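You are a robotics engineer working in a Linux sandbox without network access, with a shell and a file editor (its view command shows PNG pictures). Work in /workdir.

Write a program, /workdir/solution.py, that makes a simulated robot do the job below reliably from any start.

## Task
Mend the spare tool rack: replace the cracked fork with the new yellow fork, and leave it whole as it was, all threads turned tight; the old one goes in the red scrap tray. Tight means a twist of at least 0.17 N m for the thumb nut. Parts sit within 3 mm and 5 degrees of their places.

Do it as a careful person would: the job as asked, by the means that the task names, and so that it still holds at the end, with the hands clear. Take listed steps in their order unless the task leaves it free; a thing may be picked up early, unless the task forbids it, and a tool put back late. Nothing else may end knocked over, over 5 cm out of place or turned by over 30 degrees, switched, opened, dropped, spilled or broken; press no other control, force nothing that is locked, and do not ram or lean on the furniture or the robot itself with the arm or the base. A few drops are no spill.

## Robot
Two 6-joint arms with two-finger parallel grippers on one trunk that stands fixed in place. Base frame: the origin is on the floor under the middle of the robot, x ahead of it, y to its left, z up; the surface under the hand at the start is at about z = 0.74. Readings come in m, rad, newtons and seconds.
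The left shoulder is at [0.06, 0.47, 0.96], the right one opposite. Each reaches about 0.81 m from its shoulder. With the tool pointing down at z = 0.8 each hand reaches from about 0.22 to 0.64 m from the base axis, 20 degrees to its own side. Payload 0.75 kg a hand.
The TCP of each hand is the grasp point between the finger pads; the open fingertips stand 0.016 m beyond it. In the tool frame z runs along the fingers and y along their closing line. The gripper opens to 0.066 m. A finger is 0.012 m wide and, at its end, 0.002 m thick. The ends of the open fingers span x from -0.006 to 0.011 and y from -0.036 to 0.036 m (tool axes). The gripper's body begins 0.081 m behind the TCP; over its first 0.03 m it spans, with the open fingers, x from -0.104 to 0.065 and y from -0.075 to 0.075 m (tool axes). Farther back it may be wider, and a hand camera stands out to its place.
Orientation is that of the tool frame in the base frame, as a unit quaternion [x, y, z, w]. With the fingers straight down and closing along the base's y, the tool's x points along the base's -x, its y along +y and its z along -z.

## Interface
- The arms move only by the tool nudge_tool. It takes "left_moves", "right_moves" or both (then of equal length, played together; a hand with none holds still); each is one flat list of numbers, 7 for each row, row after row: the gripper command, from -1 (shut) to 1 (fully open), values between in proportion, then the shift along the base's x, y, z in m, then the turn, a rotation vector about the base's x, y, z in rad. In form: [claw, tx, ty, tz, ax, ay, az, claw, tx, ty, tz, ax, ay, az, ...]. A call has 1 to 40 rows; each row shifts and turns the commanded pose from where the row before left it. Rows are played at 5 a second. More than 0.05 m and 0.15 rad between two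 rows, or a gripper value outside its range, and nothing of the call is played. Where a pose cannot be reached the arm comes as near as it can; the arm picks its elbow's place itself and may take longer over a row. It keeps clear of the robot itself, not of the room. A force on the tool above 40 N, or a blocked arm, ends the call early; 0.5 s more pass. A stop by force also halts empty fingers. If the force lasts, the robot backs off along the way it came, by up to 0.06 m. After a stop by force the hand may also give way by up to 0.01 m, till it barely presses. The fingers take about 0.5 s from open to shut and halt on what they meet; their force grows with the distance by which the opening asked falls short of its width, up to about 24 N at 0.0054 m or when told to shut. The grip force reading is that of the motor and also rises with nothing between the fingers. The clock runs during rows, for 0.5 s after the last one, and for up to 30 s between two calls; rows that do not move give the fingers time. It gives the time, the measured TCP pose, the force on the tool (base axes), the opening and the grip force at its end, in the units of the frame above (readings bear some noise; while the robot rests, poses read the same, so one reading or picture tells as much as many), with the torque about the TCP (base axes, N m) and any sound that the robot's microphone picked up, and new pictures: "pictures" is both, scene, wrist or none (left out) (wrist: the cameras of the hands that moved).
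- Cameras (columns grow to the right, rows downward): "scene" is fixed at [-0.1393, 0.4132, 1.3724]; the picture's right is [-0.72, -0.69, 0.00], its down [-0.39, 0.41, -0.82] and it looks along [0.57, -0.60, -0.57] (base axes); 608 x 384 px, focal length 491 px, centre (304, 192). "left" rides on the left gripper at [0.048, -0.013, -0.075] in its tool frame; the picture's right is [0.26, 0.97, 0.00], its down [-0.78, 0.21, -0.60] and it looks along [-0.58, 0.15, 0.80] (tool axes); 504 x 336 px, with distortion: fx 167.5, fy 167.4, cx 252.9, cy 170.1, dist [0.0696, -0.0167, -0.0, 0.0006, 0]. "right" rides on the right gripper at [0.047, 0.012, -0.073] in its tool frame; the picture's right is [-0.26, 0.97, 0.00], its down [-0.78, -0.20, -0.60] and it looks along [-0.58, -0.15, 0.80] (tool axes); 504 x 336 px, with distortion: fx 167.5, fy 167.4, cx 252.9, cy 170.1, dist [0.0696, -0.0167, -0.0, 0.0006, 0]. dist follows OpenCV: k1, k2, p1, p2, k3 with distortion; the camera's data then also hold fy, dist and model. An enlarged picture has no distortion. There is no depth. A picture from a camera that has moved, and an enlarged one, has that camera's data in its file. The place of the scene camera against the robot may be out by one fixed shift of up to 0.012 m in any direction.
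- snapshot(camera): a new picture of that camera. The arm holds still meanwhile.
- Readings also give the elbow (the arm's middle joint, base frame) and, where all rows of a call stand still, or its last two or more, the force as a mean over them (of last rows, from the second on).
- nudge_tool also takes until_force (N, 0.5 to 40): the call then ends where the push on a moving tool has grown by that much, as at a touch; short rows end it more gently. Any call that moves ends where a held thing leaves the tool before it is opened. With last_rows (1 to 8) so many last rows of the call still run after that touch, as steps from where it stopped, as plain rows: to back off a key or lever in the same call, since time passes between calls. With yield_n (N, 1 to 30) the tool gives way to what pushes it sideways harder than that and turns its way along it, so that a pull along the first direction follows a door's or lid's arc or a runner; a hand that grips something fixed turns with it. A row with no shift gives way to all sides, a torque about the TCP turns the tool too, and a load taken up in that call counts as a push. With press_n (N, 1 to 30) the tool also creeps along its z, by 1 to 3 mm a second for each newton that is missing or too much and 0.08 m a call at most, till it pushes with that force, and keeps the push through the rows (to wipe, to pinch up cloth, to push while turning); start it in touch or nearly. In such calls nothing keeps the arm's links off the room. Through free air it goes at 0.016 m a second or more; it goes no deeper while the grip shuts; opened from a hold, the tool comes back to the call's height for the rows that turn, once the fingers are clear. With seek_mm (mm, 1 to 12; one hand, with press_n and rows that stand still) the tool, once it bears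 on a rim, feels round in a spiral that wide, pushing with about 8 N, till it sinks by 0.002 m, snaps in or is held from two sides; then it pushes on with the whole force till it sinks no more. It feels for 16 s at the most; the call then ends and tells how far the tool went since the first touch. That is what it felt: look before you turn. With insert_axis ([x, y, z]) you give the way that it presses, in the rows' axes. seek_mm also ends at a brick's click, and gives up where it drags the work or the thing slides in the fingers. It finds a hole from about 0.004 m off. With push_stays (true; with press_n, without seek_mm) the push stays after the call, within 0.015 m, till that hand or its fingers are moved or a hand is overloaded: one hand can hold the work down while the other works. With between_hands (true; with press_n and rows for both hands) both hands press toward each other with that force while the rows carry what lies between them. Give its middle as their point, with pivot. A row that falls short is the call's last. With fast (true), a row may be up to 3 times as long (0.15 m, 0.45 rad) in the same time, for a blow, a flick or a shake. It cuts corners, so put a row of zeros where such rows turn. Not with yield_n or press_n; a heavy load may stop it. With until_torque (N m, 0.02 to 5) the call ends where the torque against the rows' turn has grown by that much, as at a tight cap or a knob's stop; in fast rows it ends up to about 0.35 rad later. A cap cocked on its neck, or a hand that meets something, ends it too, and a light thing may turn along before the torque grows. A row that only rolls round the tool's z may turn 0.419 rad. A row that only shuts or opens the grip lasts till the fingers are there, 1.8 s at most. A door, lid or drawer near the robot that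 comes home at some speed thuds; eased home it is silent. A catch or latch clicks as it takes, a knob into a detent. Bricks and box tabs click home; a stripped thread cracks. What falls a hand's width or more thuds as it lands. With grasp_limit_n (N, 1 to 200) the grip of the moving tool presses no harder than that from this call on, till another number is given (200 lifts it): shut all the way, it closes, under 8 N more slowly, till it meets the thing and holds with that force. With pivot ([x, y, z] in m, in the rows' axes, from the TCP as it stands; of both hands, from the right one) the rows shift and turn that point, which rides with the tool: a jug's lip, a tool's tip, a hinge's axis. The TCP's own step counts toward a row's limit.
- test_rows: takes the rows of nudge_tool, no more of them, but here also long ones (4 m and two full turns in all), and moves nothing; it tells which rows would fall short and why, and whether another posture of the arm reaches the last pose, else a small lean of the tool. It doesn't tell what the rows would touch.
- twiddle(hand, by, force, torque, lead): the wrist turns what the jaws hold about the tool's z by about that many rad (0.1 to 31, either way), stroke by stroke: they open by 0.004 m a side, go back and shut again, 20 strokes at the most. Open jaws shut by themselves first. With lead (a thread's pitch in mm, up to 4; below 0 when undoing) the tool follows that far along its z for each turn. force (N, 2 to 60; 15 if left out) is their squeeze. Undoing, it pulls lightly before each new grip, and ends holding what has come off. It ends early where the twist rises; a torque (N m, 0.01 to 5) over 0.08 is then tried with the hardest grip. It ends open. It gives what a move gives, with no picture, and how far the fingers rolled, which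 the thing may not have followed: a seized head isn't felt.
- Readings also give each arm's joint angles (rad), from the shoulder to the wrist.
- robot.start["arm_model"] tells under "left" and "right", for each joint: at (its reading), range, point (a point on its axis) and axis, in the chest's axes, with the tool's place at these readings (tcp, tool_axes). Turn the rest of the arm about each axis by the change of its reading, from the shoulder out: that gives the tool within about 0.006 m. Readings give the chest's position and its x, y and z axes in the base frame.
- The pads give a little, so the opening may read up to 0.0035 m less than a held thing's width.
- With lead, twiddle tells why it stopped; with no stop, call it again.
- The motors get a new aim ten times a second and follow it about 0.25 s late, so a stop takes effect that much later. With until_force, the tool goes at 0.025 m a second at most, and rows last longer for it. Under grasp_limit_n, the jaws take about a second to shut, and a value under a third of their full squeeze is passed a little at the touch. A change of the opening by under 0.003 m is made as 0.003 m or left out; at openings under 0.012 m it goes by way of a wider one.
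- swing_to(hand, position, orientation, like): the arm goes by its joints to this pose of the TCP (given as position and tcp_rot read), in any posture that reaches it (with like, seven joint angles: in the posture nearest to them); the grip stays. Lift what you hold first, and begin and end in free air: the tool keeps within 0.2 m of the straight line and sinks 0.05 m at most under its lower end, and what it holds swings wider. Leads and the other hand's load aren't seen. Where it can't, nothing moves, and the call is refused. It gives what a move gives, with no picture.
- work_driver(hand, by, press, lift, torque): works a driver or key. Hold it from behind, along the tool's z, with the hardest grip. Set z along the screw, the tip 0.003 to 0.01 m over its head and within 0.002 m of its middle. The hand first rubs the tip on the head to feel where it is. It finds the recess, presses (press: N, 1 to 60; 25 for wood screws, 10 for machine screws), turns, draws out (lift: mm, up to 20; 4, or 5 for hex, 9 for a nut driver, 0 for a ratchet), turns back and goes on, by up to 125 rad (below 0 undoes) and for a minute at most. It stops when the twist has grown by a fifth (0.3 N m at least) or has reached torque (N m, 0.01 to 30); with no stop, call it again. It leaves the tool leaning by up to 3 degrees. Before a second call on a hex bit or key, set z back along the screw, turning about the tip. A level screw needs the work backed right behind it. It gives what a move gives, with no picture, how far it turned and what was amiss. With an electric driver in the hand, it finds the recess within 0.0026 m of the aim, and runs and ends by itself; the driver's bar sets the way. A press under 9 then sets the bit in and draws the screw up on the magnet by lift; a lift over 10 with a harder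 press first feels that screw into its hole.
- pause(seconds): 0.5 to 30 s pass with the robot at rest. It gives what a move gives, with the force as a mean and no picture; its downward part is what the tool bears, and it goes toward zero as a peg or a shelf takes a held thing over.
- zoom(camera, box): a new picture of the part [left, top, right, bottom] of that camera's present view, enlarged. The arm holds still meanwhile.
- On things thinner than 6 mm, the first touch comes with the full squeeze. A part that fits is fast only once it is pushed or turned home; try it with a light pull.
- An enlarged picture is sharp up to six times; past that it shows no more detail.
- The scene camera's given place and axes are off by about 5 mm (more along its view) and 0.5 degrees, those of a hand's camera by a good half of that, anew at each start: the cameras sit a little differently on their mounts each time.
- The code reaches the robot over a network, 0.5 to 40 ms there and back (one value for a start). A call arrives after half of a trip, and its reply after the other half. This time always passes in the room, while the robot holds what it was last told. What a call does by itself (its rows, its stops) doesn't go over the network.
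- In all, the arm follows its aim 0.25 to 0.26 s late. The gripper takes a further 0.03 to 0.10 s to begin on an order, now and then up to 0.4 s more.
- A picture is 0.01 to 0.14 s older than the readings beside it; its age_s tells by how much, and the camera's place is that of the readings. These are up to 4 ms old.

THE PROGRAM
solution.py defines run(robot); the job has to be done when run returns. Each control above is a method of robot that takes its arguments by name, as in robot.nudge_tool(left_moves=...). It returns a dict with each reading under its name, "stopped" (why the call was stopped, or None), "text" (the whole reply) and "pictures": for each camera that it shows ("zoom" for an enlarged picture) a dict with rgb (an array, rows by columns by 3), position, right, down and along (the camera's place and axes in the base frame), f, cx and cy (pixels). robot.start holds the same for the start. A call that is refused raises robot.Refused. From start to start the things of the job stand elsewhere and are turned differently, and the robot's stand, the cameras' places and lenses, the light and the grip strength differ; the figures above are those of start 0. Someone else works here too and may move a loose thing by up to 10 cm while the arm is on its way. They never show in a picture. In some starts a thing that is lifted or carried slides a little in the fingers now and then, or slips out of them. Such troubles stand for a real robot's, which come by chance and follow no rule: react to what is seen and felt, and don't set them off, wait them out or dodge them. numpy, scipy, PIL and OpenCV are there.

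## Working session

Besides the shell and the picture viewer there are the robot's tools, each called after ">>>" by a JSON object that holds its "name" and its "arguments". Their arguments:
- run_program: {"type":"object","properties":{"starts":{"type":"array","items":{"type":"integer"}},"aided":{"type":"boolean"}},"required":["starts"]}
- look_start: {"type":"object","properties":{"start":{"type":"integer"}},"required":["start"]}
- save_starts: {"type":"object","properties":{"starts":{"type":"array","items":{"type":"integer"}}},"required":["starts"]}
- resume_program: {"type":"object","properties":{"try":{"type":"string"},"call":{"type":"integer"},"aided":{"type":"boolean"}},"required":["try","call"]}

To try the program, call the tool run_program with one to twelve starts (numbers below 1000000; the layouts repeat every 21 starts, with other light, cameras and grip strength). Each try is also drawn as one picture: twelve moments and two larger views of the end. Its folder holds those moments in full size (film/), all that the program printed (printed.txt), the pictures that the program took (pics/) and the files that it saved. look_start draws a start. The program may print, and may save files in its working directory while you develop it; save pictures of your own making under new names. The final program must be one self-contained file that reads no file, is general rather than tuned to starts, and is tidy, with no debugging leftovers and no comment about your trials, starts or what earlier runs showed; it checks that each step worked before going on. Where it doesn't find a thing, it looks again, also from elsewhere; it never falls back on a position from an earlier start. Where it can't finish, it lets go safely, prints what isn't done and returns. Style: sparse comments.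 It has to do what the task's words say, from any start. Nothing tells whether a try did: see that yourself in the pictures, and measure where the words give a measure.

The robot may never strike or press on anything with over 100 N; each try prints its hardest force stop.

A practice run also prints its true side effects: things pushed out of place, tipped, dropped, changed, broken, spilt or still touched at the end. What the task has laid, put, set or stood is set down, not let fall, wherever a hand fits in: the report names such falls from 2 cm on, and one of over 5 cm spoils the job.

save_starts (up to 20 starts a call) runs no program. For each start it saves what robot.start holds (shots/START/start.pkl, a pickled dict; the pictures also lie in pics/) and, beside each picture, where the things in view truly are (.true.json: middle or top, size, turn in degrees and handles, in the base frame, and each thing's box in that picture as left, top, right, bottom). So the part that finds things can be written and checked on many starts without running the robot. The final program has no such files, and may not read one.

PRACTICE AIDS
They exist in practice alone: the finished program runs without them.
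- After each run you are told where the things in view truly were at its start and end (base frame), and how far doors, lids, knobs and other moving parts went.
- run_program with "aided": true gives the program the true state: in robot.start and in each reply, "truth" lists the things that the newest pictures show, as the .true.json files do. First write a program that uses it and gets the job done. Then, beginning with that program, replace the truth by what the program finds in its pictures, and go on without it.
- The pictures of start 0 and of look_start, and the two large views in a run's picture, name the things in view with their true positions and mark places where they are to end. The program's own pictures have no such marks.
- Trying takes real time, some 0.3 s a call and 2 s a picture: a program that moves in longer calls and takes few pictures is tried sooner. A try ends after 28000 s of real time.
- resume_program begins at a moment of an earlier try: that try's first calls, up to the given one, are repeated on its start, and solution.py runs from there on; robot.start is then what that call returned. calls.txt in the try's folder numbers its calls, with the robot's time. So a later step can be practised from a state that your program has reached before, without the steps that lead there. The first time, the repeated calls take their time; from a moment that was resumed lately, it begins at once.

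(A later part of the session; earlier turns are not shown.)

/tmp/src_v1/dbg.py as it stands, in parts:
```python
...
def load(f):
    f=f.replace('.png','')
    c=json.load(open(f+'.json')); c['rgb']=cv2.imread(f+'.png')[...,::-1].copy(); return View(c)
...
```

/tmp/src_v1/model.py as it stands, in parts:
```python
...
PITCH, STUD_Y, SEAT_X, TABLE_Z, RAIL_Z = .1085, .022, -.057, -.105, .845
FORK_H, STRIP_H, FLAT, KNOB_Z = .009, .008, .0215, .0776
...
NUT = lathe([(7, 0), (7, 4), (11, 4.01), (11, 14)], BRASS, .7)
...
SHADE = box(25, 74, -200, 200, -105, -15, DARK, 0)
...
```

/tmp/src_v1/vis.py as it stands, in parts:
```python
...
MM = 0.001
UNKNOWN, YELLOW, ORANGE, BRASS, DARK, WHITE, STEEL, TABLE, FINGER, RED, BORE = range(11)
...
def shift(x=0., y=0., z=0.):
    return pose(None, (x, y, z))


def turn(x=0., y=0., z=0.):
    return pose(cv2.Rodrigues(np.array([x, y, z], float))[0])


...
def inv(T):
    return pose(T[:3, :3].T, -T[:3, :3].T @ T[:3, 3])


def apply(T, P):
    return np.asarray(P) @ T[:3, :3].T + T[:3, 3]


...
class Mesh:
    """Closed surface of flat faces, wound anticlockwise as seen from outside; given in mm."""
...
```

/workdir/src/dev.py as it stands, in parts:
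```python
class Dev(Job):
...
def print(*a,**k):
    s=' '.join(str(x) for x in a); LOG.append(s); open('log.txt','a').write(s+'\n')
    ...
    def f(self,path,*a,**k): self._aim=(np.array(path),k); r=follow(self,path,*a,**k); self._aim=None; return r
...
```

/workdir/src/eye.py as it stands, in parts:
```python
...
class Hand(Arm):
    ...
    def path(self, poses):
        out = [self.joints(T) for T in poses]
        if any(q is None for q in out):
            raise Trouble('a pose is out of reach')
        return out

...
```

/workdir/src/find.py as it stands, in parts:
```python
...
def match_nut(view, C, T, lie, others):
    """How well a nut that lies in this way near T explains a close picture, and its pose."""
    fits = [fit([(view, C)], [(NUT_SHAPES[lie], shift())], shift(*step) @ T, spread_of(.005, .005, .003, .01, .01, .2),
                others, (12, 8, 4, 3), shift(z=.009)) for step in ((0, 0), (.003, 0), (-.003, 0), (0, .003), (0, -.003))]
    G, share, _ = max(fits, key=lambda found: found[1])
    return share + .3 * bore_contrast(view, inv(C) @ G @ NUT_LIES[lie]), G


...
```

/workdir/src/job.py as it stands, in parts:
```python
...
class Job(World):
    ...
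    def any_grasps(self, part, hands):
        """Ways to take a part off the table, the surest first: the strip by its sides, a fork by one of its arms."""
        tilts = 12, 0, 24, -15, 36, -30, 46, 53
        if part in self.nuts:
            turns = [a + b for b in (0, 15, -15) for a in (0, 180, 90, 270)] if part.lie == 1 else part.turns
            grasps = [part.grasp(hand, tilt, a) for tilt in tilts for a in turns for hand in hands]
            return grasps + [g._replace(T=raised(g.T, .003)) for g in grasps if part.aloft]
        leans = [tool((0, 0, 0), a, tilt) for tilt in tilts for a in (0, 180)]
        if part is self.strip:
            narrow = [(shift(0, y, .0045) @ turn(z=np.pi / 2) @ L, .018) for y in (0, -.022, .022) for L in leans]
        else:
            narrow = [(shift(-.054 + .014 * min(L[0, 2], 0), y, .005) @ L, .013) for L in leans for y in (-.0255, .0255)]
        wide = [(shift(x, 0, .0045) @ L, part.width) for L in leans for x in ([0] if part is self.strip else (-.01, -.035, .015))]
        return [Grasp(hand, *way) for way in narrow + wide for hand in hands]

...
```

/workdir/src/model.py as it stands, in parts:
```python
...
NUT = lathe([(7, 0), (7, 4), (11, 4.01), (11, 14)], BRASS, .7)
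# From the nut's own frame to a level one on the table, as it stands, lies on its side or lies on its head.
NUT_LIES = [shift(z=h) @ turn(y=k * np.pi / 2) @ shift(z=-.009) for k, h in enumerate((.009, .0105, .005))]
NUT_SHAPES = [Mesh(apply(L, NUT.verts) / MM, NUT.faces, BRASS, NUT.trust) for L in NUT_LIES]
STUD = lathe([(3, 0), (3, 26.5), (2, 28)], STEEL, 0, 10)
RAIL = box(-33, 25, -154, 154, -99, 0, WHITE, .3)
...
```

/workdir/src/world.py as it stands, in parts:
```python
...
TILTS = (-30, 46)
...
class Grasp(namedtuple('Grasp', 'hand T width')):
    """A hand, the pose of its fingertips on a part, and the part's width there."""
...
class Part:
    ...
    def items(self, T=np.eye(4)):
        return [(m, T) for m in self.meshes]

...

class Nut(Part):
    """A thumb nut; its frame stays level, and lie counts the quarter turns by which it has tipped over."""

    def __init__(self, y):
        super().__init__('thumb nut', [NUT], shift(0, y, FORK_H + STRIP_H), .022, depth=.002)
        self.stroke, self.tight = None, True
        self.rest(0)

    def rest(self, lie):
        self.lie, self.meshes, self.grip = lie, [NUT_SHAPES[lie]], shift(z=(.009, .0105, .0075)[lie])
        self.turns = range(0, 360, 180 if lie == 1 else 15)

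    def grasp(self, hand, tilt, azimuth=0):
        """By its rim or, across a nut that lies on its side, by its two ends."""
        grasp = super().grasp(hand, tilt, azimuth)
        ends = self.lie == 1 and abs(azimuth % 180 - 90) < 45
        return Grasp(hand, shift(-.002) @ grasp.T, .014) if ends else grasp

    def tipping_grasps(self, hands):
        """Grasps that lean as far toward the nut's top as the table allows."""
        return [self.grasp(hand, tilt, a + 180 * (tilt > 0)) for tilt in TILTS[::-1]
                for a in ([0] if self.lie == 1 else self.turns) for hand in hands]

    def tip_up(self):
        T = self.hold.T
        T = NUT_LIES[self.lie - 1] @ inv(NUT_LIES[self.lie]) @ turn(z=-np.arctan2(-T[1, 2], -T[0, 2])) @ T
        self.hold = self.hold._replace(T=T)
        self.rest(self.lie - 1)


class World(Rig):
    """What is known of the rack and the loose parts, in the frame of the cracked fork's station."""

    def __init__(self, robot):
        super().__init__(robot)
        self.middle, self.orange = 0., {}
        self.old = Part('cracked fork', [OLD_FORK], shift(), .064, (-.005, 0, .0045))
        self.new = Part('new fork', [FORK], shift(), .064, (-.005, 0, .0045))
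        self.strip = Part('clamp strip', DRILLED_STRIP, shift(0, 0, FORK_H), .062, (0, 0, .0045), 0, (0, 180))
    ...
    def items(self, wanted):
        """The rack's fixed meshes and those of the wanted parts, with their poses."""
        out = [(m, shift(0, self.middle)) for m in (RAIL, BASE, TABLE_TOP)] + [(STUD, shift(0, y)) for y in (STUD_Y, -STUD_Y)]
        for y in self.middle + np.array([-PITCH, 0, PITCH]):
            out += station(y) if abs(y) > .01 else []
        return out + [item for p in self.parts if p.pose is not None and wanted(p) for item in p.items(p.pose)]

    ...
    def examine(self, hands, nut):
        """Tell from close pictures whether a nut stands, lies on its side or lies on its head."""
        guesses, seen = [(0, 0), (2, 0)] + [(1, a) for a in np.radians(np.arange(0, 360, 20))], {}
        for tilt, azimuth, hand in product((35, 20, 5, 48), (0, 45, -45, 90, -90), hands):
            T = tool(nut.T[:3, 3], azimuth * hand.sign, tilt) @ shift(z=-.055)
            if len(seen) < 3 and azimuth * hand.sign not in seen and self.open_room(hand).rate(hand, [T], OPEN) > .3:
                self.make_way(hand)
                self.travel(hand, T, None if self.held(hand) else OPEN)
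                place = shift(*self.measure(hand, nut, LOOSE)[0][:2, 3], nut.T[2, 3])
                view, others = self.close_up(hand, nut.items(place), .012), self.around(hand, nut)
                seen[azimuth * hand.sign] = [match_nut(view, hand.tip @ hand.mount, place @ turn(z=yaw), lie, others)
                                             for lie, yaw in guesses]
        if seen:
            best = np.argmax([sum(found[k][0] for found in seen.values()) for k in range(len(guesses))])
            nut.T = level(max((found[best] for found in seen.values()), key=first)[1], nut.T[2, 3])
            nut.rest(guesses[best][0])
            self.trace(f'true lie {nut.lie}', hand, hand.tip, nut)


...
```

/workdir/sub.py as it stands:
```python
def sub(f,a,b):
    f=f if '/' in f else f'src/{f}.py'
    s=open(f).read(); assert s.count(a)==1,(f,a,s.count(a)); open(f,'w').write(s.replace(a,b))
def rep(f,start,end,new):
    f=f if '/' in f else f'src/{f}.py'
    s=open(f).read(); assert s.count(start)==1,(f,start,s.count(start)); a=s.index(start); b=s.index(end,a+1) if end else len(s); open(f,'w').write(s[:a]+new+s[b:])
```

```bash
cd /workdir && cat src/find.py src/dev.py src/head.py src/main.py src/main_dev.py /tmp/main.py mk.sh res.py onrail.py sub.py src/ovl.py
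```

```text
from model import *

CELL, UNSEEN = .0025, .3


def likeness(view, look, hidden):
    """How much each pixel looks like the material rather than like the table, from 0 to 1."""
    table = ~hidden & (view.yellow > .2) & (view.yellow < .7)
    lighter, redder, warmer = (image - (np.median(image[table]) if table.any() else 0)
                               for image in (view.bright, view.red - .6 * view.yellow, view.red + view.yellow))
    if look == RED:
        like = (redder - .12) / .12
    elif look == DARK:
        like = np.minimum((-warmer - .1) / .15, (.3 - lighter) / .2)
    else:
        like = np.minimum((view.yellow + .3 * np.clip(lighter, 0, 1) - .52) / .2, (1. - view.red) / .2)
    return np.where(hidden, UNSEEN, np.clip(like, 0, 1)).astype(np.float32)


def stencil(parts, yaw):
    """Kernel that weighs the parts, seen from above, against a band around them."""
    size = int(max(np.linalg.norm(apply(L, m.verts)[:, :2], axis=1).max() for m, L in parts) / CELL) + 12
    inner = np.zeros((2 * size + 1,) * 2, np.uint8)
    for mesh, L in parts:
        P = apply(turn(z=yaw) @ L, mesh.verts)[:, :2] / CELL + size
        for face in mesh.faces:
            cv2.fillPoly(inner, [np.round(P[face] * 16).astype(np.int32)], 1, shift=4)
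    band = cv2.dilate(inner, None, iterations=max(4, int(np.sqrt(inner.sum()) / 5) - 1)) - inner
    inner = cv2.erode(inner, np.ones((2, 2), np.uint8))
    return (inner / inner.sum() - band / band.sum()).astype(np.float32)


def candidates(view, C, parts, z, area, yaws, others, ground=TABLE_TOP):
    """Scores and poses, best first, at which level parts with their base at height z match the picture."""
    index, _ = render(view, [(m, inv(C) @ L) for m, L in others])
    hides = np.array([m not in (TABLE_TOP, ground) for m, _ in others] + [False], np.uint8)
    hidden = cv2.dilate(hides[index], np.ones((7, 7), np.uint8)) > 0
    xs, ys = np.arange(*area[:2], CELL), np.arange(*area[2:], CELL)
    height = z + .6 * max(m.verts[:, 2].max() for m, _ in parts)
    P = apply(inv(C), np.stack([*np.meshgrid(xs, ys), np.full((len(ys), len(xs)), height)], -1))
    uv = np.clip(view.project(P), -10, 2000).astype(np.float32)
    plan = cv2.remap(likeness(view, parts[0][0].look, hidden), uv[..., 0], uv[..., 1], cv2.INTER_LINEAR,
                     borderValue=UNSEEN)
    scores = np.array([cv2.filter2D(plan, -1, stencil(parts, yaw), borderType=cv2.BORDER_CONSTANT) for yaw in yaws])
    best, out = scores.max(0), []
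    for _ in range(3):
        j, i = np.unravel_index(best.argmax(), best.shape)
        out.append((best[j, i], shift(xs[i], ys[j], z) @ turn(z=yaws[scores[:, j, i].argmax()])))
        best[max(j - 8, 0):j + 9, max(i - 8, 0):i + 9] = -1
    return out


def bore_contrast(view, T):
    """How dark the bore shows in the nearer end of a nut at T in the camera's frame."""
    a, end = np.linspace(0, 2 * np.pi, 16, endpoint=False), .014 * (T[:3, 2] @ T[:3, 3] < 0)
    rings = np.array([np.c_[r * np.cos(a), r * np.sin(a), np.full(16, end)] for r in (.001, .002, .004, .005)])
    light = map_coordinates(view.bright, view.project(apply(T, rings)).T[::-1], order=1, mode='nearest').mean(0)
    return light[2:].mean() - light[:2].mean()


def match_nut(view, C, T, lie, others):
    """How well a nut that lies in this way near T explains a close picture, and its pose."""
    fits = [fit([(view, C)], [(NUT_SHAPES[lie], shift())], shift(*step) @ T, spread_of(.005, .005, .003, .01, .01, .2),
                others, (12, 8, 4, 3), shift(z=.009)) for step in ((0, 0), (.003, 0), (-.003, 0), (0, .003), (0, -.003))]
    G, share, _ = max(fits, key=lambda found: found[1])
    return share + .3 * bore_contrast(view, inv(C) @ G @ NUT_LIES[lie]), G


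def redness(view, C, T):
    """The hue of the plate of a fork at T: the redder, the higher."""
    spots = np.array([(x, y, FORK_H) for x in (-.034, -.028, -.022, -.016) for y in (-.026, -.019, -.012, .012, .019, .026)])
    uv = view.project(apply(inv(C) @ T, spots))
    red, yellow = (map_coordinates(im, uv.T[::-1], order=1, mode='constant') for im in (view.red, view.yellow))
    seen = yellow > .45
    return np.median(red[seen] / yellow[seen]) if seen.sum() > 3 else np.nan
class Dev(Job):
    def trace(self,what,hand,G,part):
        s='%3d %5.0f %-9s %s w%.1f'%(self.robot.n,self.robot.t,what,off(hand,G),hand.width*1000)
        if what.split()[0] in TRUE and getattr(self,'rack',None) is not None:
            self.robot.snapshot(camera=hand.name); c={'cracked fork':(-.018,0,.0045),'new fork':(-.018,0,.0045),'clamp strip':(0,0,.004),'thumb nut':(0,0,.007),'tool holder':(0,0,.004)}[part.name]
            P=part.pose@shift(*c); s+=' | %s | %s'%(fmt(P),tru(self,{'new fork':'yellow fork'}.get(part.name,part.name),P[:3,3],.03))
        print(s)
    def persist(self,step,*a):
        t=time.process_time(); name=step.__name__+'_'+'_'.join(getattr(x,'name','').split(' ')[0] for x in a[:1])
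        print('=== %s call %d t %.0f'%(name,self.robot.n,self.robot.t)); dump(self,'%d_%s'%(self.robot.n,name)); super().persist(step,*a)
    def keep(self,hand,part=None,T=None):
        items=self.items(lambda p:p is not part)+(part.items(T) if part else [])+[(m,hand.tip@L) for m,L in fingers(hand.width)]
        CAMS[self.robot.n]=(hand.tip@hand.mount,[(REG[id(m)],L) for m,L in items],hand.tip); pickle.dump(CAMS,open('cams.pkl','wb'))
    def spot(self,hand,part,view,*a):
        ok=super().spot(hand,part,view,*a); print('    spot',self.robot.n,part.name,ok and fmt(part.T)); self.keep(hand); return ok
    def measure(self,hand,part,*a,**k):
        T,share=super().measure(hand,part,*a,**k); self.keep(hand,part,T); print('    measure',self.robot.n,part.name,'%.2f'%share,fmt(inv(part.pose@part.grip)@T@part.grip)); return T,share
    def look(self,hand,least=.5):
        T=hand.tip; share=hand.locate(self.items(lambda p: p.mounted), self.held(hand), least=least); self.keep(hand); print('    look',self.robot.n,'%.2f'%share,off(hand,T)); return share>least
CAMS={}; REG={id(eval(k)):k for k in 'NUT_SHAPES[0] NUT_SHAPES[1] NUT_SHAPES[2] FORK OLD_FORK STRIP NUT STUD RAIL BASE TABLE_TOP'.split()+['HOLDER[%d]'%i for i in range(len(HOLDER))]+['TRAY[%d]'%i for i in range(5)]+['DRILLED_STRIP[%d]'%i for i in range(3)]+['FINGERS[%d][%d]'%(s,i) for s in(-1,1) for i in range(3)]}
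TRUE={'held','lies','pulled','out','parked','down','over','probe','seat','true'}
import builtins, traceback
LOG=[]
def print(*a,**k):
    s=' '.join(str(x) for x in a); LOG.append(s); open('log.txt','a').write(s+'\n')
def run(robot):
    t=time.process_time()
    try: main(robot)
    except Exception as e: print(traceback.format_exc()); LOG.append(repr(e))
    builtins.print(LOG[-1][:200],'| cpu',int(time.process_time()-t))
def _wrap():
    follow,play,swing=Arm.follow,Arm.play,Arm.swing
    def rec(**k): pickle.dump(k,open('servo.pkl','ab'))
    def f(self,path,*a,**k): self._aim=(np.array(path),k); r=follow(self,path,*a,**k); self._aim=None; return r
    def p(self,steps,**k):
        q0,c0,tr=self.q.copy(),self.cmd.copy(),self.trim.copy(); r=play(self,steps,**k)
        rec(n=self.rig.robot.n,t=self.rig.robot.t,name=self.name,q0=q0,c0=c0,trim=tr,steps=np.array([s[0] for s in steps]),q=self.q.copy(),cmd=self.cmd.copy(),aim=getattr(self,'_aim',None),ok=r,load=self.load,force=self.force,width=self.width,text=self.rig.robot.last['text'][:300],tip=self.tip); return r
    def s(self,q):
        q0,c0=self.q.copy(),self.cmd.copy(); r=swing(self,q); rec(n=self.rig.robot.n,t=self.rig.robot.t,name=self.name,q0=q0,c0=c0,q=self.q.copy(),cmd=self.cmd.copy(),swing=True); return r
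    Arm.follow,Arm.play,Arm.swing=f,p,s
_wrap()
import base64, pickle, time, zlib
np.set_printoptions(precision=1, suppress=True, linewidth=170)
def fmt(T):
    v=untwist(T); return '%s %s'%(v[:3]*1000, np.degrees(v[3:]))
def off(a,T):
    return '%s %s'%((a.tip[:3,3]-T[:3,3])*1000, np.degrees(untwist(a.tip@inv(T))[3:]))
class Spy:
    def __init__(self,robot,n=0):
        self.r,self.start,self.Refused,self.n,self.t,self.truth=robot,robot.start,robot.Refused,n,0,{}
        self.last=robot.start
    def __getattr__(self,k):
        def f(**a):
            self.n+=1; r=getattr(self.r,k)(**a); self.t=r.get('time_s',self.t); self.last=r
            if 'sound' in r['text'] or 'heard' in r['text']: print('   SOUND',self.n,[l for l in r['text'].split('\n') if 'sound' in l or 'heard' in l])
            return r
        return f
def truerack(robot):
    f=[t for t in robot.start.get('truth',[]) if t['name']=='cracked fork']
    return pose(None,f[0]['centre'])@turn(z=np.radians(f[0]['yaw']-90))@shift(.018,0,-.004) if f else None
def tru(w,name,near=None,r=.05):
    out=[]
    if getattr(w,'rack',None) is None: return out
    for t in w.robot.last.get('truth',[]):
        if 'centre' not in t: continue
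        c=apply(inv(w.rack),t['centre'])
        if name in t['name'] and (near is None or np.linalg.norm(c[:2]-near[:2])<r):
            out.append('%s yaw %.0f tilt %s'%(c*1000,(t['yaw']-np.degrees(np.arctan2(w.rack[1,0],w.rack[0,0]))-90+180)%360-180,t['tilt']))
    return out
PLAIN=(int,float,bool,str,np.ndarray,np.generic,tuple,dict,type(None))
def dump(w,name=None):
    objs=[w]+w.hands+w.parts
    ix=lambda v:[i for i,x in enumerate(objs) if x is v][0]
    def enc(o): return {k:(('@',ix(v)) if any(v is x for x in objs) else ('G',ix(v.hand),v.T,v.width) if isinstance(v,Grasp) else v) for k,v in o.__dict__.items() if k not in ('_aim','reply','grip','home','width','depth','turns','height') and (isinstance(v,PLAIN) or any(v is x for x in objs))}
    pickle.dump((w.robot.n,[enc(o) for o in objs]),open('ck_%s.pkl'%(name or w.robot.n),'wb'))
def restore(cls,robot,blob):
    n,st=pickle.loads(zlib.decompress(base64.b64decode(blob)))
    spy=Spy(robot,n); fake=dict(robot.start); z=dict(rgb=np.zeros((8,8,3),np.uint8),f=1,cx=1,cy=1,right=[1,0,0],down=[0,1,0],along=[0,0,1],position=[0,0,0])
    fake['pictures']={'left':z,'right':z}
    if 'left_position' not in fake: fake.update(robot.pause(seconds=.5)); fake['pictures']={'left':z,'right':z}; spy.n+=1
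    spy.start=fake; w=cls(spy); objs=[w]+w.hands+w.parts
    for o,d in zip(objs,st):
        for k,v in d.items():
            tag=v[0] if isinstance(v,tuple) and v and isinstance(v[0],str) else None
            setattr(o,k,objs[v[1]] if tag=='@' else Grasp(objs[v[1]],*v[2:]) if tag=='G' else v)
    for h in w.hands: h.note(fake)
    for n in w.nuts: n.rest(n.lie)
    for h in w.hands: h.swing(h.q-h.lag(h.q,0))
    return w
from job import *


def run(robot):
    job = Job(robot)
    try:
        job.mend()
    except Exception as trouble:
        print(f'Giving up: {trouble}')
        job.give_up()
    print('Not done: ' + '; '.join(job.undone()) if job.undone() else 'The rack is mended.')
def main(robot):
    w=Dev(Spy(robot)); w.rack=truerack(robot)
    try: w.mend()
    except Exception as e:
        print(traceback.format_exc()); why=repr(e); w.give_up(); print('FAILED',why,w.undone(),w.robot.n,w.robot.t)
    else: print('DONE',w.undone(),w.robot.n,w.robot.t)
def main(robot):
    w=Dev(Spy(robot)); w.rack=truerack(robot)
    w.prepare()
    for st in [(w.pull_holder,),(w.offer_holder,),(w.hand_over,w.helper),(w.hold_aside,)]: w.persist(*st)
    for nut,(x,y),pitch in zip(w.nuts,((-.015,.054),(-.01,-.054)),(0,40)):
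        h=w.worker
        def off_stud():
            if nut.mounted: w.unscrew(nut)
            return not nut.mounted
        w.persist(off_stud)
        if pitch: dump(w,'second')
        T=shift(x,y,0)@turn(z=-azimuth_of(nut.hold.T))
        G=w.aim(nut,T)
        if pitch: G=raised(G,.004)@turn(y=-np.radians(pitch))
        w.travel(h,raised(G,.04)); h.settle(raised(G,.015)); w.lower(h,raised(G,.015),.015); w.release(nut); h.move(raised(h.tip,.04))
        nut.T=raised(nut.home,.02); w.trace('true',h,h.tip,nut); print(tru(w,'thumb nut',np.array([x,y]),.03))
        w.recover(nut); w.persist(w.dismount,nut)
    print('DONE',w.robot.n,w.robot.t)
python3 build.py vis model arm eye find plan world job head src/dev.py ${1:-/tmp/main.py} && python3 -c "import solution"
import sys,glob,base64,zlib,os,pickle
d=glob.glob(f'runs/{sys.argv[1]}*')[0]; raw=open(f'{d}/ck_{sys.argv[2]}.pkl','rb').read()
print(os.path.basename(d),'call',pickle.loads(raw)[0])
open('/tmp/blob.py','w').write('BLOB="%s"\n'%base64.b64encode(zlib.compress(raw)).decode())
os.system('python3 build.py vis model arm eye find plan world job head src/dev.py /tmp/blob.py /tmp/main.py && python3 -c "import solution"')
"""Dry runs with a nut that has fallen onto the rail."""
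from moved import *
n=int(sys.argv[1])
for s in map(int,sys.argv[2:]):
    w,sts=states(s); rng=np.random.default_rng(s); bad=[]; t=time.process_time()
    for j in range(n):
        k=(5,6,11,12)[j%4]; load(w,sts[k]); step=STEPS(w)[k]; part=step[1]
        for p in w.nuts: p.rest(0); p.tight=False
        part.mounted=False; part.rest(rng.choice([0,1,2])); lie=part.lie
        part.T=T=shift(rng.uniform(-.03,.015),np.sign(part.home[1,3])*rng.choice([1,1,-1])*rng.uniform(.044,.064),0)@turn(z=rng.uniform(0,6.3)*(lie==1)); w.log=[]
        try: w.persist(*step); print('  ok',k,'(%d,%d) lie %d'%(*T[:2,3]*1000,lie),w.log)
        except Trouble as e: bad.append('\n  BAD %d (%d,%d) lie %d %s %s'%(k,*T[:2,3]*1000,lie,e,w.log))
    print(s,'bad',len(bad),'cpu %.0f'%(time.process_time()-t),*bad,flush=True)
def sub(f,a,b):
    f=f if '/' in f else f'src/{f}.py'
    s=open(f).read(); assert s.count(a)==1,(f,a,s.count(a)); open(f,'w').write(s.replace(a,b))
def rep(f,start,end,new):
    f=f if '/' in f else f'src/{f}.py'
    s=open(f).read(); assert s.count(start)==1,(f,start,s.count(start)); a=s.index(start); b=s.index(end,a+1) if end else len(s); open(f,'w').write(s[:a]+new+s[b:])
import sys,glob,pickle
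from dbg import *
def views(run):
    d=glob.glob(f'runs/{run}*')[0]; calls=[l.split() for l in open(d+'/calls.txt')]
    zs=[int(c[0]) for c in calls if c[3]=='zoom']; fs=sorted(glob.glob(d+'/pics/*_zoom.png'),key=lambda f:int(f.split('/')[-1].split('_')[0]))
    files=dict(zip(zs[len(zs)-len(fs):],fs)); cams=pickle.load(open(d+'/cams.pkl','rb'))
    def get(n):
        n=min((k for k in cams if k in files),key=lambda k:abs(k-n)); C,items,tip=cams[n]
        return load(files[n]),C,[(eval(k),L) for k,L in items],tip,n
    return get
```

```bash
cd /workdir && python3 - <<'EOF'
import sys; sys.path.insert(0,'.')
from sub import *
rep('model',"# From the nut's own frame to a level one","STUD = lathe",
"""# From the nut's own frame to a level one on the table, for each angle at which it can rest (degrees).
NUT_LIES = {lie: shift(z=height) @ turn(y=np.radians(lie)) @ shift(z=-.009)
            for lie, height in ((0, .009), (47, .011), (90, .0105), (180, .005))}
NUT_SHAPES = {lie: Mesh(apply(L, NUT.verts) / MM, NUT.faces, BRASS, NUT.trust) for lie, L in NUT_LIES.items()}
""")
rep('world','class Nut(Part):','class World(Rig):','''class Nut(Part):
    """A thumb nut; its frame stays level, and lie gives the degrees by which it has tipped over toward x."""

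    def __init__(self, y):
        super().__init__('thumb nut', [NUT], shift(0, y, FORK_H + STRIP_H), .022, depth=.002)
        self.stroke, self.tight = None, True
        self.rest(0)

    def rest(self, lie):
        self.lie, self.meshes = lie, [NUT_SHAPES[lie]]
        self.grip = shift(z=max(apply(NUT_LIES[lie], (0, 0, .009))[2], .0075))
        self.turns = range(0, 360, 180 if lie % 180 else 15)

    def grasp(self, hand, tilt, azimuth=0):
        """By its rim or, across a nut that lies on its side, by its two ends."""
        grasp = super().grasp(hand, tilt, azimuth)
        ends = self.lie == 90 and abs(azimuth % 180 - 90) < 45
        return Grasp(hand, shift(-.002) @ grasp.T, .014) if ends else grasp

    def tipping_grasps(self, hands):
        """Grasps that lean toward the nut's top far enough to set it down a quarter turn more upright."""
        tilts = TILTS[::-1] + (-15, 30, 0, 15) * (self.lie < 90)
        return [self.grasp(hand, tilt, a + 180 * (tilt > 0)) for tilt in tilts
                for a in ([0] if self.lie % 180 else self.turns) for hand in hands]

    def tip_up(self):
        T, lie = self.hold.T, max(self.lie - 90, 0)
        facing = turn(z=-np.arctan2(-T[1, 2], -T[0, 2]) * (self.lie == 180))
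        self.hold = self.hold._replace(T=NUT_LIES[lie] @ inv(NUT_LIES[self.lie]) @ facing @ T)
        self.rest(lie)


''')
sub('world','''"""Tell from close pictures whether a nut stands, lies on its side or lies on its head."""
        guesses, seen = [(0, 0), (2, 0)] + [(1, a) for a in np.radians(np.arange(0, 360, 20))], {}''',
'''"""Tell from close pictures whether a nut stands, leans, lies on its side or lies on its head."""
        guesses, seen = [(lie, a) for lie in NUT_LIES for a in np.radians(range(0, 360, 20 if lie % 180 else 360))], {}''')
sub('job',"""            turns = [a + b for b in (0, 15, -15) for a in (0, 180, 90, 270)] if part.lie == 1 else part.turns
""","""            turns = [a + b for b in (0, 15, -15) for a in (0, 180) + (90, 270) * (part.lie == 90)] if part.lie % 180 else part.turns
""")
sub('src/dev.py',"NUT_SHAPES[0] NUT_SHAPES[1] NUT_SHAPES[2]","NUT_SHAPES[0] NUT_SHAPES[47] NUT_SHAPES[90] NUT_SHAPES[180]")
sub('./onrail.py',"rng.choice([0,1,2])","int(rng.choice([0,47,90,180]))")
sub('./onrail.py',"(lie==1)","(lie%180>0)")
EOF
grep -n "lie\b" src/*.py moved.py | grep -v "^src/world.py\|^src/model" ; grep -n "true lie" runs/0{45,48,49,50,57}*/log.txt | cut -c1-230; cat src/dbg.py
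```

```text
src/find.py:61:def match_nut(view, C, T, lie, others):
src/find.py:63:    fits = [fit([(view, C)], [(NUT_SHAPES[lie], shift())], shift(*step) @ T, spread_of(.005, .005, .003, .01, .01, .2),
src/find.py:66:    return share + .3 * bore_contrast(view, inv(C) @ G @ NUT_LIES[lie]), G
src/head.py:46:    for n in w.nuts: n.rest(n.lie)
src/job.py:68:            turns = [a + b for b in (0, 15, -15) for a in (0, 180) + (90, 270) * (part.lie == 90)] if part.lie % 180 else part.turns
src/job.py:374:        ways = lambda: part.tipping_grasps(self.free_hands(part)) if part.lie else options
src/job.py:379:            if part.lie:
src/main_tip.py:8:                w.travel(h,T,OPEN); print('VIEW',nut.lie,tilt,az); w.measure(h,nut,LOOSE)
src/main_tip.py:11:        ways=lambda:[nut.grasp(h,tilt,a+180*(tilt<0)) for tilt in TILTS[::-1] for a in ([0] if nut.lie==1 else nut.turns)]
src/main_tip.py:14:        nut.hold=nut.hold._replace(T=NUT_LIES[nut.lie+1]@inv(NUT_LIES[nut.lie])@turn(z=-np.arctan2(T[1,2],T[0,2]))@T); nut.rest(nut.lie+1)
src/mock.py:23:    for n in w.nuts: n.rest(n.lie)
src/sim.py:44:    def search(w,hands,part): w.tray0=w.tray.T; w.where={part:part.T}; lie=part.lie; super().search(hands,part); part.rest(lie)
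runs/045_start122/log.txt:116:216   582 true lie 1 [0. 0. 0.] [0. 0. 0.] w65.5 | [-91.4  65.6 -98. ] [  0.    0.  102.2] | ['[-91.  65. -95.] yaw 103 tilt 90']
runs/045_start125/log.txt:310:602  1395 true lie 0 [0. 0. 0.] [0. 0. 0.] w65.8 | [-66.4 -17.6 -98. ] [0.  0.  2.5] | ['[-65. -18. -98.] yaw -75 tilt 0']
runs/048_start122/log.txt:8:501  1162 true lie 1 [0. 0. 0.] [0. 0. 0.] w65.5 | [-115.2   16.6  -98. ] [ 0.   0.  76.8] | ['[-115.   16.  -95.] yaw 74 tilt 90']
runs/048_start122/log.txt:35:594  1309 true lie 1 [0. 0. 0.] [0. 0. 0.] w66.1 | [-137.2  -52.6  -98. ] [  0.    0.  121.3] | ['[-134.  -54.  -95.] yaw 122 tilt 90']
runs/048_start122/log.txt:50:656  1433 true lie 0 [0. 0. 0.] [0. 0. 0.] w66.1 | [-160.2 -157.   -98. ] [ 0.   0.  -1.4] | ['[-159. -157.  -98.] yaw 123 tilt 0']
runs/049_start129/log.txt:430:854  1636 true lie 0 [0. 0. 0.] [0. 0. 0.] w66.0 | [-171.8   52.2  -98. ] [0.  0.  0.4] | ['[-171.   51.  -98.] yaw -147 tilt 0']
runs/049_start131/log.txt:209:548  1192 true lie 0 [0. 0. 0.] [0. 0. 0.] w66.1 | [-221.9   30.5  -98. ] [ 0.   0.  -0.1] | ['[-222.   31.  -98.] yaw -18 tilt 0']
runs/049_start136/log.txt:89:186   485 true lie 2 [0. 0. 0.] [0. 0. 0.] w66.0 | [-218.5  135.8  -98. ] [0. 0. 0.] | ['[-219.  134.  -98.] yaw 65 tilt 180']
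runs/049_start138/log.txt:420:1004  1863 true lie 0 [0. 0. 0.] [0. 0. 0.] w66.0 | [-221.     0.4  -98. ] [ 0.   0.  -0.2] | ['[-221.    2.  -98.] yaw -26 tilt 0']
runs/050_start130/log.txt:412:883  1791 true lie 0 [0. 0. 0.] [0. 0. 0.] w65.8 | [ -77.4 -146.6  -98. ] [0. 0. 0.] | ['[ -77. -148.  -98.] yaw -165 tilt 0']
runs/057_start105/log.txt:122:257   579 true lie 0 [0. 0. 0.] [0. 0. 0.] w65.5 | [-9.8 56.1  7. ] [ 0.   0.  -1.5] | ['[-9. 55.  7.] yaw 157 tilt 0']
runs/057_start105/log.txt:208:447  1018 true lie 0 [0. 0. 0.] [0. 0. 0.] w65.5 | [-10.  -54.3   7. ] [0.  0.  0.7] | ['[ -9. -54.   9.] yaw 163 tilt 47']
runs/057_start105/log.txt:221:480  1098 true lie 0 [0. 0. 0.] [0. 0. 0.] w65.5 | [ -9.9 -54.4   7. ] [0.  0.  0.8] | ['[ -9. -54.   9.] yaw 163 tilt 47']
runs/057_start105/log.txt:233:513  1180 true lie 0 [0. 0. 0.] [0. 0. 0.] w65.5 | [-10.2 -54.4   7. ] [0. 0. 1.] | ['[ -9. -54.   9.] yaw 163 tilt 47']
runs/057_start105/log.txt:245:546  1260 true lie 0 [0. 0. 0.] [0. 0. 0.] w65.5 | [ -9.9 -54.3   7. ] [0.  0.  0.9] | ['[ -9. -54.   9.] yaw 163 tilt 47']
runs/057_start105/log.txt:257:579  1338 true lie 0 [0. 0. 0.] [0. 0. 0.] w65.5 | [ -9.9 -54.3   7. ] [0.  0.  0.9] | ['[ -9. -54.   9.] yaw 163 tilt 47']
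runs/057_start105/log.txt:269:612  1414 true lie 0 [0. 0. 0.] [0. 0. 0.] w65.5 | [ -9.9 -54.1   7. ] [0.  0.  0.6] | ['[ -9. -54.   9.] yaw 163 tilt 47']
runs/057_start105/log.txt:281:645  1483 true lie 0 [0. 0. 0.] [0. 0. 0.] w65.5 | [ -9.8 -54.5   7. ] [0.  0.  0.6] | ['[ -9. -54.   9.] yaw 163 tilt 47']
runs/057_start105/log.txt:293:678  1547 true lie 0 [0. 0. 0.] [0. 0. 0.] w65.5 | [ -9.6 -54.6   7. ] [0. 0. 1.] | ['[ -9. -54.   9.] yaw 163 tilt 47']
runs/057_start105/log.txt:305:711  1610 true lie 0 [0. 0. 0.] [0. 0. 0.] w65.5 | [ -9.4 -54.5   7. ] [0.  0.  0.8] | ['[ -9. -54.   9.] yaw 163 tilt 47']
runs/057_start105/log.txt:317:744  1675 true lie 0 [0. 0. 0.] [0. 0. 0.] w65.5 | [ -9.6 -54.4   7. ] [0. 0. 1.] | ['[ -9. -54.   9.] yaw 163 tilt 47']
runs/057_start105/log.txt:329:777  1739 true lie 0 [0. 0. 0.] [0. 0. 0.] w65.5 | [ -9.7 -54.4   7. ] [0.  0.  0.6] | ['[ -9. -54.   9.] yaw 163 tilt 47']
runs/057_start105/log.txt:341:810  1805 true lie 0 [0. 0. 0.] [0. 0. 0.] w65.5 | [ -9.7 -54.2   7. ] [0.  0.  0.5] | ['[ -9. -54.   9.] yaw 163 tilt 47']
runs/057_start105/log.txt:353:843  1879 true lie 0 [0. 0. 0.] [0. 0. 0.] w65.5 | [-10.  -54.2   7. ] [0.  0.  1.1] | ['[ -9. -54.   9.] yaw 163 tilt 47']
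runs/057_start105/log.txt:365:876  1956 true lie 0 [0. 0. 0.] [0. 0. 0.] w65.5 | [-10.3 -54.4   7. ] [0.  0.  0.9] | ['[ -9. -54.   9.] yaw 163 tilt 47']
runs/057_start105/log.txt:377:909  2031 true lie 0 [0. 0. 0.] [0. 0. 0.] w65.5 | [-10.  -54.4   7. ] [0.  0.  0.7] | ['[ -9. -54.   9.] yaw 163 tilt 47']
runs/057_start105/log.txt:389:942  2100 true lie 0 [0. 0. 0.] [0. 0. 0.] w65.5 | [ -9.8 -54.1   7. ] [0.  0.  0.5] | ['[ -9. -54.   9.] yaw 163 tilt 47']
runs/057_start105/log.txt:401:975  2172 true lie 0 [0. 0. 0.] [0. 0. 0.] w65.5 | [ -9.9 -54.5   7. ] [0.  0.  0.8] | ['[ -9. -54.   9.] yaw 163 tilt 47']
runs/057_start105/log.txt:413:1008  2254 true lie 0 [0. 0. 0.] [0. 0. 0.] w65.5 | [-10.  -54.3   7. ] [0.  0.  0.5] | ['[ -9. -54.   9.] yaw 163 tilt 47']
runs/057_start105/log.txt:425:1041  2335 true lie 0 [0. 0. 0.] [0. 0. 0.] w65.5 | [-10.1 -54.3   7. ] [0.  0.  0.8] | ['[ -9. -54.   9.] yaw 163 tilt 47']
runs/057_start105/log.txt:437:1074  2416 true lie 0 [0. 0. 0.] [0. 0. 0.] w65.5 | [-10.2 -54.2   7. ] [0.  0.  0.6] | ['[ -9. -54.   9.] yaw 163 tilt 47']
runs/057_start105/log.txt:449:1107  2489 true lie 0 [0. 0. 0.] [0. 0. 0.] w65.5 | [-10.2 -54.3   7. ] [0.  0.  0.6] | ['[ -9. -54.   9.] yaw 163 tilt 47']
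runs/057_start154/log.txt:166:306   644 true lie 0 [0. 0. 0.] [0. 0. 0.] w66.0 | [-6.8 56.4  7. ] [ 0.   0.  -1.5] | ['[-6. 56.  7.] yaw 156 tilt 0']
runs/057_start154/log.txt:299:536  1133 true lie 0 [0. 0. 0.] [0. 0. 0.] w65.5 | [ -9.8 -51.8   7. ] [0.  0.  0.3] | ['[-10. -53.   9.] yaw -167 tilt 47']
runs/057_start154/log.txt:313:577  1239 true lie 1 [0. 0. 0.] [0. 0. 0.] w65.5 | [-10.4 -52.7   7. ] [ 0.   0.  78.4] | ['[-10. -53.   9.] yaw -167 tilt 47']
runs/057_start154/log.txt:325:609  1319 true lie 1 [0. 0. 0.] [0. 0. 0.] w65.5 | [-10.6 -52.7   7. ] [ 0.   0.  78.3] | ['[-10. -53.   9.] yaw -167 tilt 47']
runs/057_start154/log.txt:337:641  1392 true lie 1 [0. 0. 0.] [0. 0. 0.] w65.5 | [-11. -52.   7.] [  0.    0.  136.9] | ['[-10. -53.   9.] yaw -167 tilt 47']
runs/057_start154/log.txt:348:670  1466 true lie 1 [0. 0. 0.] [0. 0. 0.] w65.5 | [-10.9 -51.7   7. ] [  0.    0.  136.9] | ['[-10. -53.   9.] yaw -167 tilt 47']
runs/057_start154/log.txt:360:703  1535 true lie 1 [0. 0. 0.] [0. 0. 0.] w65.5 | [-11.1 -51.9   7. ] [  0.    0.  137.8] | ['[-10. -53.   9.] yaw -167 tilt 47']
runs/057_start154/log.txt:371:732  1601 true lie 1 [0. 0. 0.] [0. 0. 0.] w65.5 | [-10.8 -51.8   7. ] [ 0.   0.  78.8] | ['[-10. -53.   9.] yaw -167 tilt 47']
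runs/057_start154/log.txt:382:760  1661 true lie 2 [0. 0. 0.] [0. 0. 0.] w65.5 | [-10.3 -48.    7. ] [0. 0. 0.] | ['[-10. -53.   9.] yaw -167 tilt 47']
runs/057_start154/log.txt:397:816  1767 true lie 1 [0. 0. 0.] [0. 0. 0.] w66.0 | [-12.6 -50.4   7. ] [  0.    0.  177.6] | ['[-11. -51.  10.] yaw -180 tilt 90']
runs/057_start154/log.txt:416:899  1918 true lie 1 [0. 0. 0.] [0. 0. 0.] w66.0 | [-161.8 -134.1  -98. ] [  0.    0.  104.5] | ['[-163. -137.  -95.] yaw 106 tilt 90']
import json
from model import *
def load(f):
    f=f.replace('.png','')
    c=json.load(open(f+'.json')); c['rgb']=cv2.imread(f+'.png')[...,::-1].copy(); return View(c)
def overlay(view,C,items,scale=2,alltrust=True):
    its=[(m,inv(C)@L) for m,L in items]
    tr=[m.trust for m,_ in its]
    if alltrust:
        for m,_ in its: m.trust=1
    lk=LOOKS.copy()
    o=outline(view,its,len(its),2.5)
    index,_=render(view,its)
    for (m,_),t in zip(its,tr): m.trust=t
    im=cv2.resize(view.rgb[...,::-1],None,fx=scale,fy=scale,interpolation=cv2.INTER_CUBIC).copy()
    for (m,T) in its:
        pass
    e=np.argwhere((index[:-1,:-1]!=index[1:,:-1])|(index[:-1,:-1]!=index[:-1,1:]))[::3]
    for v,u in e: im[min(int((v+1)*scale),im.shape[0]-1),min(int((u+1)*scale),im.shape[1]-1)]=(255,0,255)
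    for u,v in (view.project(o[:,:3])+.5)*scale: cv2.circle(im,(int(u),int(v)),1 if scale>1.5 else 0,(255,255,0),-1)
    return im
def grid(ims,cols,out='pics/a.png'):
    h=max(i.shape[0] for i in ims);w=max(i.shape[1] for i in ims)
    W=np.zeros((h*((len(ims)+cols-1)//cols),w*min(cols,len(ims)),3),np.uint8)
    for k,i in enumerate(ims): W[k//cols*h:k//cols*h+i.shape[0],k%cols*w:k%cols*w+i.shape[1]]=i
    cv2.imwrite(out,W)
```

```bash
cd /workdir && cat > /tmp/cls.py <<'EOF'
import sys,glob,pickle,re,time
sys.path.insert(0,'/workdir/src')
from dbg import *
from world import *
OLD={'NUT_SHAPES[1]':'NUT_SHAPES[90]','NUT_SHAPES[2]':'NUT_SHAPES[180]'}
def cases(run,most=4):
    d=glob.glob(f'runs/{run}*')[0]; calls=[l.split() for l in open(d+'/calls.txt')]
    zs=[int(c[0]) for c in calls if c[3]=='zoom']; fs=sorted(glob.glob(d+'/pics/*_zoom.png'),key=lambda f:int(f.split('/')[-1].split('_')[0]))
    files=dict(zip(zs[len(zs)-len(fs):],fs)); cams=pickle.load(open(d+'/cams.pkl','rb'))
    L=open(d+'/log.txt').read().split('\n'); idx=[i for i,l in enumerate(L) if 'true lie' in l]
    if len(idx)>most: idx=idx[:most-2]+idx[-2:]
    for i in idx:
        ns=[]; j=i-1
        while 'measure' in L[j] or 'look' in L[j] or 'SOUND' in L[j]:
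            if 'measure' in L[j]: ns.append(int(L[j].split()[1]))
            j-=1
        out=[]
        for n in ns[:3]:
            if n+1 not in files: continue
            C,items,tip=cams[n]; items=[(eval(OLD.get(k,k)),T) for k,T in items]
            nut=items[-7]; others=items[:-7]+[(SHADE,np.eye(4))]+items[-6:]
            out.append((load(files[n+1]),C,nut[1],others))
        yield L[i].split('|')[-1],out
guesses=[(lie, a) for lie in NUT_LIES for a in np.radians(range(0, 360, 20 if lie % 180 else 360))]
if __name__=='__main__':
  for run in sys.argv[1:]:
    for truth,vs in cases(run):
        t=time.process_time(); S=[]
        for view,C,T,others in vs:
            z=0 if T[2,3]>-.05 else TABLE_Z
            S.append([match_nut(view,C,shift(*T[:2,3],z)@turn(z=yaw),lie,others) for lie,yaw in guesses])
        s=np.array([[x[0] for x in r] for r in S]).mean(0)
        b=s.argmax(); G=max((r[b] for r in S),key=first)[1]
        print(run,truth,len(vs),'-> lie',guesses[b][0],'yaw %.0f'%np.degrees(np.arctan2(G[1,0],G[0,0])),np.round(G[:2,3]*1000),{l:round(float(max(s[k] for k in range(len(guesses)) if guesses[k][0]==l)),2) for l in NUT_LIES},'cpu %.0f'%(time.process_time()-t),flush=True)
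EOF
export OMP_NUM_THREADS=1; (python3 /tmp/cls.py 057_start105 045_start122 045_start125 048_start122 > /tmp/c1.txt 2>&1 &) ; python3 /tmp/cls.py 057_start154 049_start129 049_start131 049_start136 049_start138 050_start130; sleep 20; cat /tmp/c1.txt
```

```text
/tmp/cls.py:32: RuntimeWarning: Mean of empty slice.
  s=np.array([[x[0] for x in r] for r in S]).mean(0)
numpy/_core/_methods.py:144: RuntimeWarning: invalid value encountered in scalar divide
  ret = ret.dtype.type(ret / rcount)
Traceback (most recent call last):
  File "/tmp/cls.py", line 33, in <module>
    b=s.argmax(); G=max((r[b] for r in S),key=first)[1]
                    ~~~^^^^^^^^^^^^^^^^^^^^^^^^^^^^^
ValueError: max() iterable argument is empty/tmp/cls.py:32: RuntimeWarning: Mean of empty slice.
  s=np.array([[x[0] for x in r] for r in S]).mean(0)
numpy/_core/_methods.py:144: RuntimeWarning: invalid value encountered in scalar divide
  ret = ret.dtype.type(ret / rcount)
Traceback (most recent call last):
  File "/tmp/cls.py", line 33, in <module>
    b=s.argmax(); G=max((r[b] for r in S),key=first)[1]
                    ~~~^^^^^^^^^^^^^^^^^^^^^^^^^^^^^
ValueError: max() iterable argument is empty
```

```bash
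cd /workdir && sed -n 196,235p runs/057_start105/log.txt | cut -c1-170; sed -n 440,450p runs/057_start105/calls.txt | cut -c1-150
```

```text
    measure 415 thumb nut 0.00 [ 0.  0. -0.] [0. 0. 0.]
    measure 417 thumb nut 0.02 [-0.  0. -0.] [-0.  0. -0.]
    measure 419 thumb nut 0.00 [-0. -0. -0.] [-0.  0.  0.]
423   966 spot 0.85 1.00 [0. 0. 0.] [0. 0. 0.] w65.5
    spot 423 thumb nut [-11.6 -54.2   0. ] [ 0.  0. -0.]
    spot 423 thumb nut [-11.6 -54.2   0. ] [ 0.  0. -0.]
428   971 spot 0.85 0.95 [0. 0. 0.] [0. 0. 0.] w65.5
    spot 428 thumb nut [-11.1 -54.3   0. ] [ 0.  0. -0.]
    spot 428 thumb nut [-11.1 -54.3   0. ] [ 0.  0. -0.]
    measure 432 thumb nut 0.64 [1.7 1.3 0.6] [0. 0. 0.]
    measure 438 thumb nut 0.66 [0.9 1.6 0.1] [0.  0.  0.1]
    measure 445 thumb nut 0.89 [ 0.9 -0.   0.1] [-0. -0.  0.]
447  1018 true lie 0 [0. 0. 0.] [0. 0. 0.] w65.5 | [-10.  -54.3   7. ] [0.  0.  0.7] | ['[ -9. -54.   9.] yaw 163 tilt 47']
=== dismount_thumb call 448 t 1018
    measure 452 thumb nut 0.36 [-0.1 -0.   0. ] [-0.  0. -0.]
the thumb nut is not where it should be
456  1046 spot 0.84 1.00 [0. 0. 0.] [0. 0. 0.] w65.5
    spot 456 thumb nut [-10.9 -54.2   0. ] [ 0.  0. -0.]
    spot 456 thumb nut [-10.9 -54.2   0. ] [ 0.  0. -0.]
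461  1050 spot 0.83 1.00 [0. 0. 0.] [0. 0. 0.] w65.5
    spot 461 thumb nut [-10.7 -54.3   0. ] [ 0.  0. -0.]
    spot 461 thumb nut [-10.7 -54.3   0. ] [ 0.  0. -0.]
    measure 465 thumb nut 0.74 [1.6 1.3 0.2] [-0.  0.  0.]
    measure 471 thumb nut 0.67 [0.5 1.5 0. ] [-0.   0.   0.1]
    measure 478 thumb nut 0.89 [ 0.4 -0.   0. ] [ 0. -0.  0.]
480  1098 true lie 0 [0. 0. 0.] [0. 0. 0.] w65.5 | [ -9.9 -54.4   7. ] [0.  0.  0.8] | ['[ -9. -54.   9.] yaw 163 tilt 47']
    measure 485 thumb nut 0.37 [-0.1 -0.1 -0. ] [ 0. -0. -0.]
the thumb nut is not where it should be
489  1124 spot 0.84 1.00 [0. 0. 0.] [0. 0. 0.] w65.5
    spot 489 thumb nut [-11.1 -54.1   0. ] [ 0.  0. -0.]
    spot 489 thumb nut [-11.1 -54.1   0. ] [ 0.  0. -0.]
494  1128 spot 0.84 1.00 [0. 0. 0.] [0. 0. 0.] w65.5
    spot 494 thumb nut [-10.9 -54.    0. ] [ 0.  0. -0.]
    spot 494 thumb nut [-10.9 -54.    0. ] [ 0.  0. -0.]
    measure 498 thumb nut 0.70 [1.6 0.8 0.3] [-0.  0.  0.]
    measure 504 thumb nut 0.69 [0.7 1.5 0.1] [0.  0.  0.1]
    measure 511 thumb nut 0.89 [ 0.5 -0.3  0.1] [-0. -0.  0.]
513  1180 true lie 0 [0. 0. 0.] [0. 0. 0.] w65.5 | [-10.2 -54.4   7. ] [0. 0. 1.] | ['[ -9. -54.   9.] yaw 163 tilt 47']
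    measure 518 thumb nut 0.38 [-0.2  0.1  0. ] [ 0. -0. -0.]
the thumb nut is not where it should be
440 1000.0 s zoom
441 1011.0 s swing_to
442 1015.4 s nudge_tool
443 1016.1 s nudge_tool
444 1017.1 s pause
445 1017.2 s zoom
446 1018.5 s pause
447 1018.5 s zoom
448 1031.0 s snapshot
449 1036.2 s nudge_tool
450 1037.1 s nudge_tool
```

```bash
cd /workdir && python3 - <<'EOF'
import sys; sys.path.insert(0,'.')
from sub import *
sub('/tmp/cls.py',"            if n+1 not in files: continue\n","            m=next((m for m in (n+1,n+2) if m in files),None)\n            if m is None: continue\n")
sub('/tmp/cls.py',"files[n+1]","files[m]")
sub('/tmp/cls.py',"        t=time.process_time(); S=[]\n","        t=time.process_time(); S=[]\n        if not vs: continue\n")
EOF
export OMP_NUM_THREADS=1; (python3 /tmp/cls.py 057_start105 045_start122 045_start125 048_start122 > /tmp/c1.txt 2>&1 &) ; python3 /tmp/cls.py 057_start154 049_start129 049_start131 049_start136 049_start138 050_start130; sleep 20; cat /tmp/c1.txt
```

```text
057_start154  ['[-6. 56.  7.] yaw 156 tilt 0'] 2 -> lie 0 yaw -2 [-7. 56.] {0: 1.06, 47: 0.76, 90: 0.83, 180: 0.89} cpu 27
057_start154  ['[-10. -53.   9.] yaw -167 tilt 47'] 2 -> lie 47 yaw 163 [-10. -52.] {0: 0.77, 47: 1.1, 90: 0.82, 180: 0.8} cpu 28
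057_start154  ['[-11. -51.  10.] yaw -180 tilt 90'] 2 -> lie 90 yaw 177 [-13. -50.] {0: 0.56, 47: 0.73, 90: 1.07, 180: 0.52} cpu 26
057_start154  ['[-163. -137.  -95.] yaw 106 tilt 90'] 3 -> lie 90 yaw 105 [-162. -134.] {0: 0.59, 47: 0.7, 90: 1.05, 180: 0.44} cpu 24
049_start131  ['[-222.   31.  -98.] yaw -18 tilt 0'] 3 -> lie 0 yaw -0 [-222.   30.] {0: 1.18, 47: 0.7, 90: 0.7, 180: 0.86} cpu 22
049_start136  ['[-219.  134.  -98.] yaw 65 tilt 180'] 1 -> lie 180 yaw 0 [-218.  135.] {0: 1.19, 47: 0.8, 90: 0.67, 180: 1.32} cpu 6
057_start105  ['[-9. 55.  7.] yaw 157 tilt 0'] 2 -> lie 0 yaw -1 [-10.  56.] {0: 1.08, 47: 0.72, 90: 0.82, 180: 0.9} cpu 29
057_start105  ['[ -9. -54.   9.] yaw 163 tilt 47'] 3 -> lie 47 yaw 176 [-11. -53.] {0: 0.82, 47: 1.08, 90: 0.79, 180: 0.78} cpu 43
057_start105  ['[ -9. -54.   9.] yaw 163 tilt 47'] 3 -> lie 47 yaw -180 [-10. -54.] {0: 0.85, 47: 1.09, 90: 0.8, 180: 0.81} cpu 41
057_start105  ['[ -9. -54.   9.] yaw 163 tilt 47'] 3 -> lie 47 yaw 176 [-11. -54.] {0: 0.83, 47: 1.08, 90: 0.8, 180: 0.79} cpu 41
```

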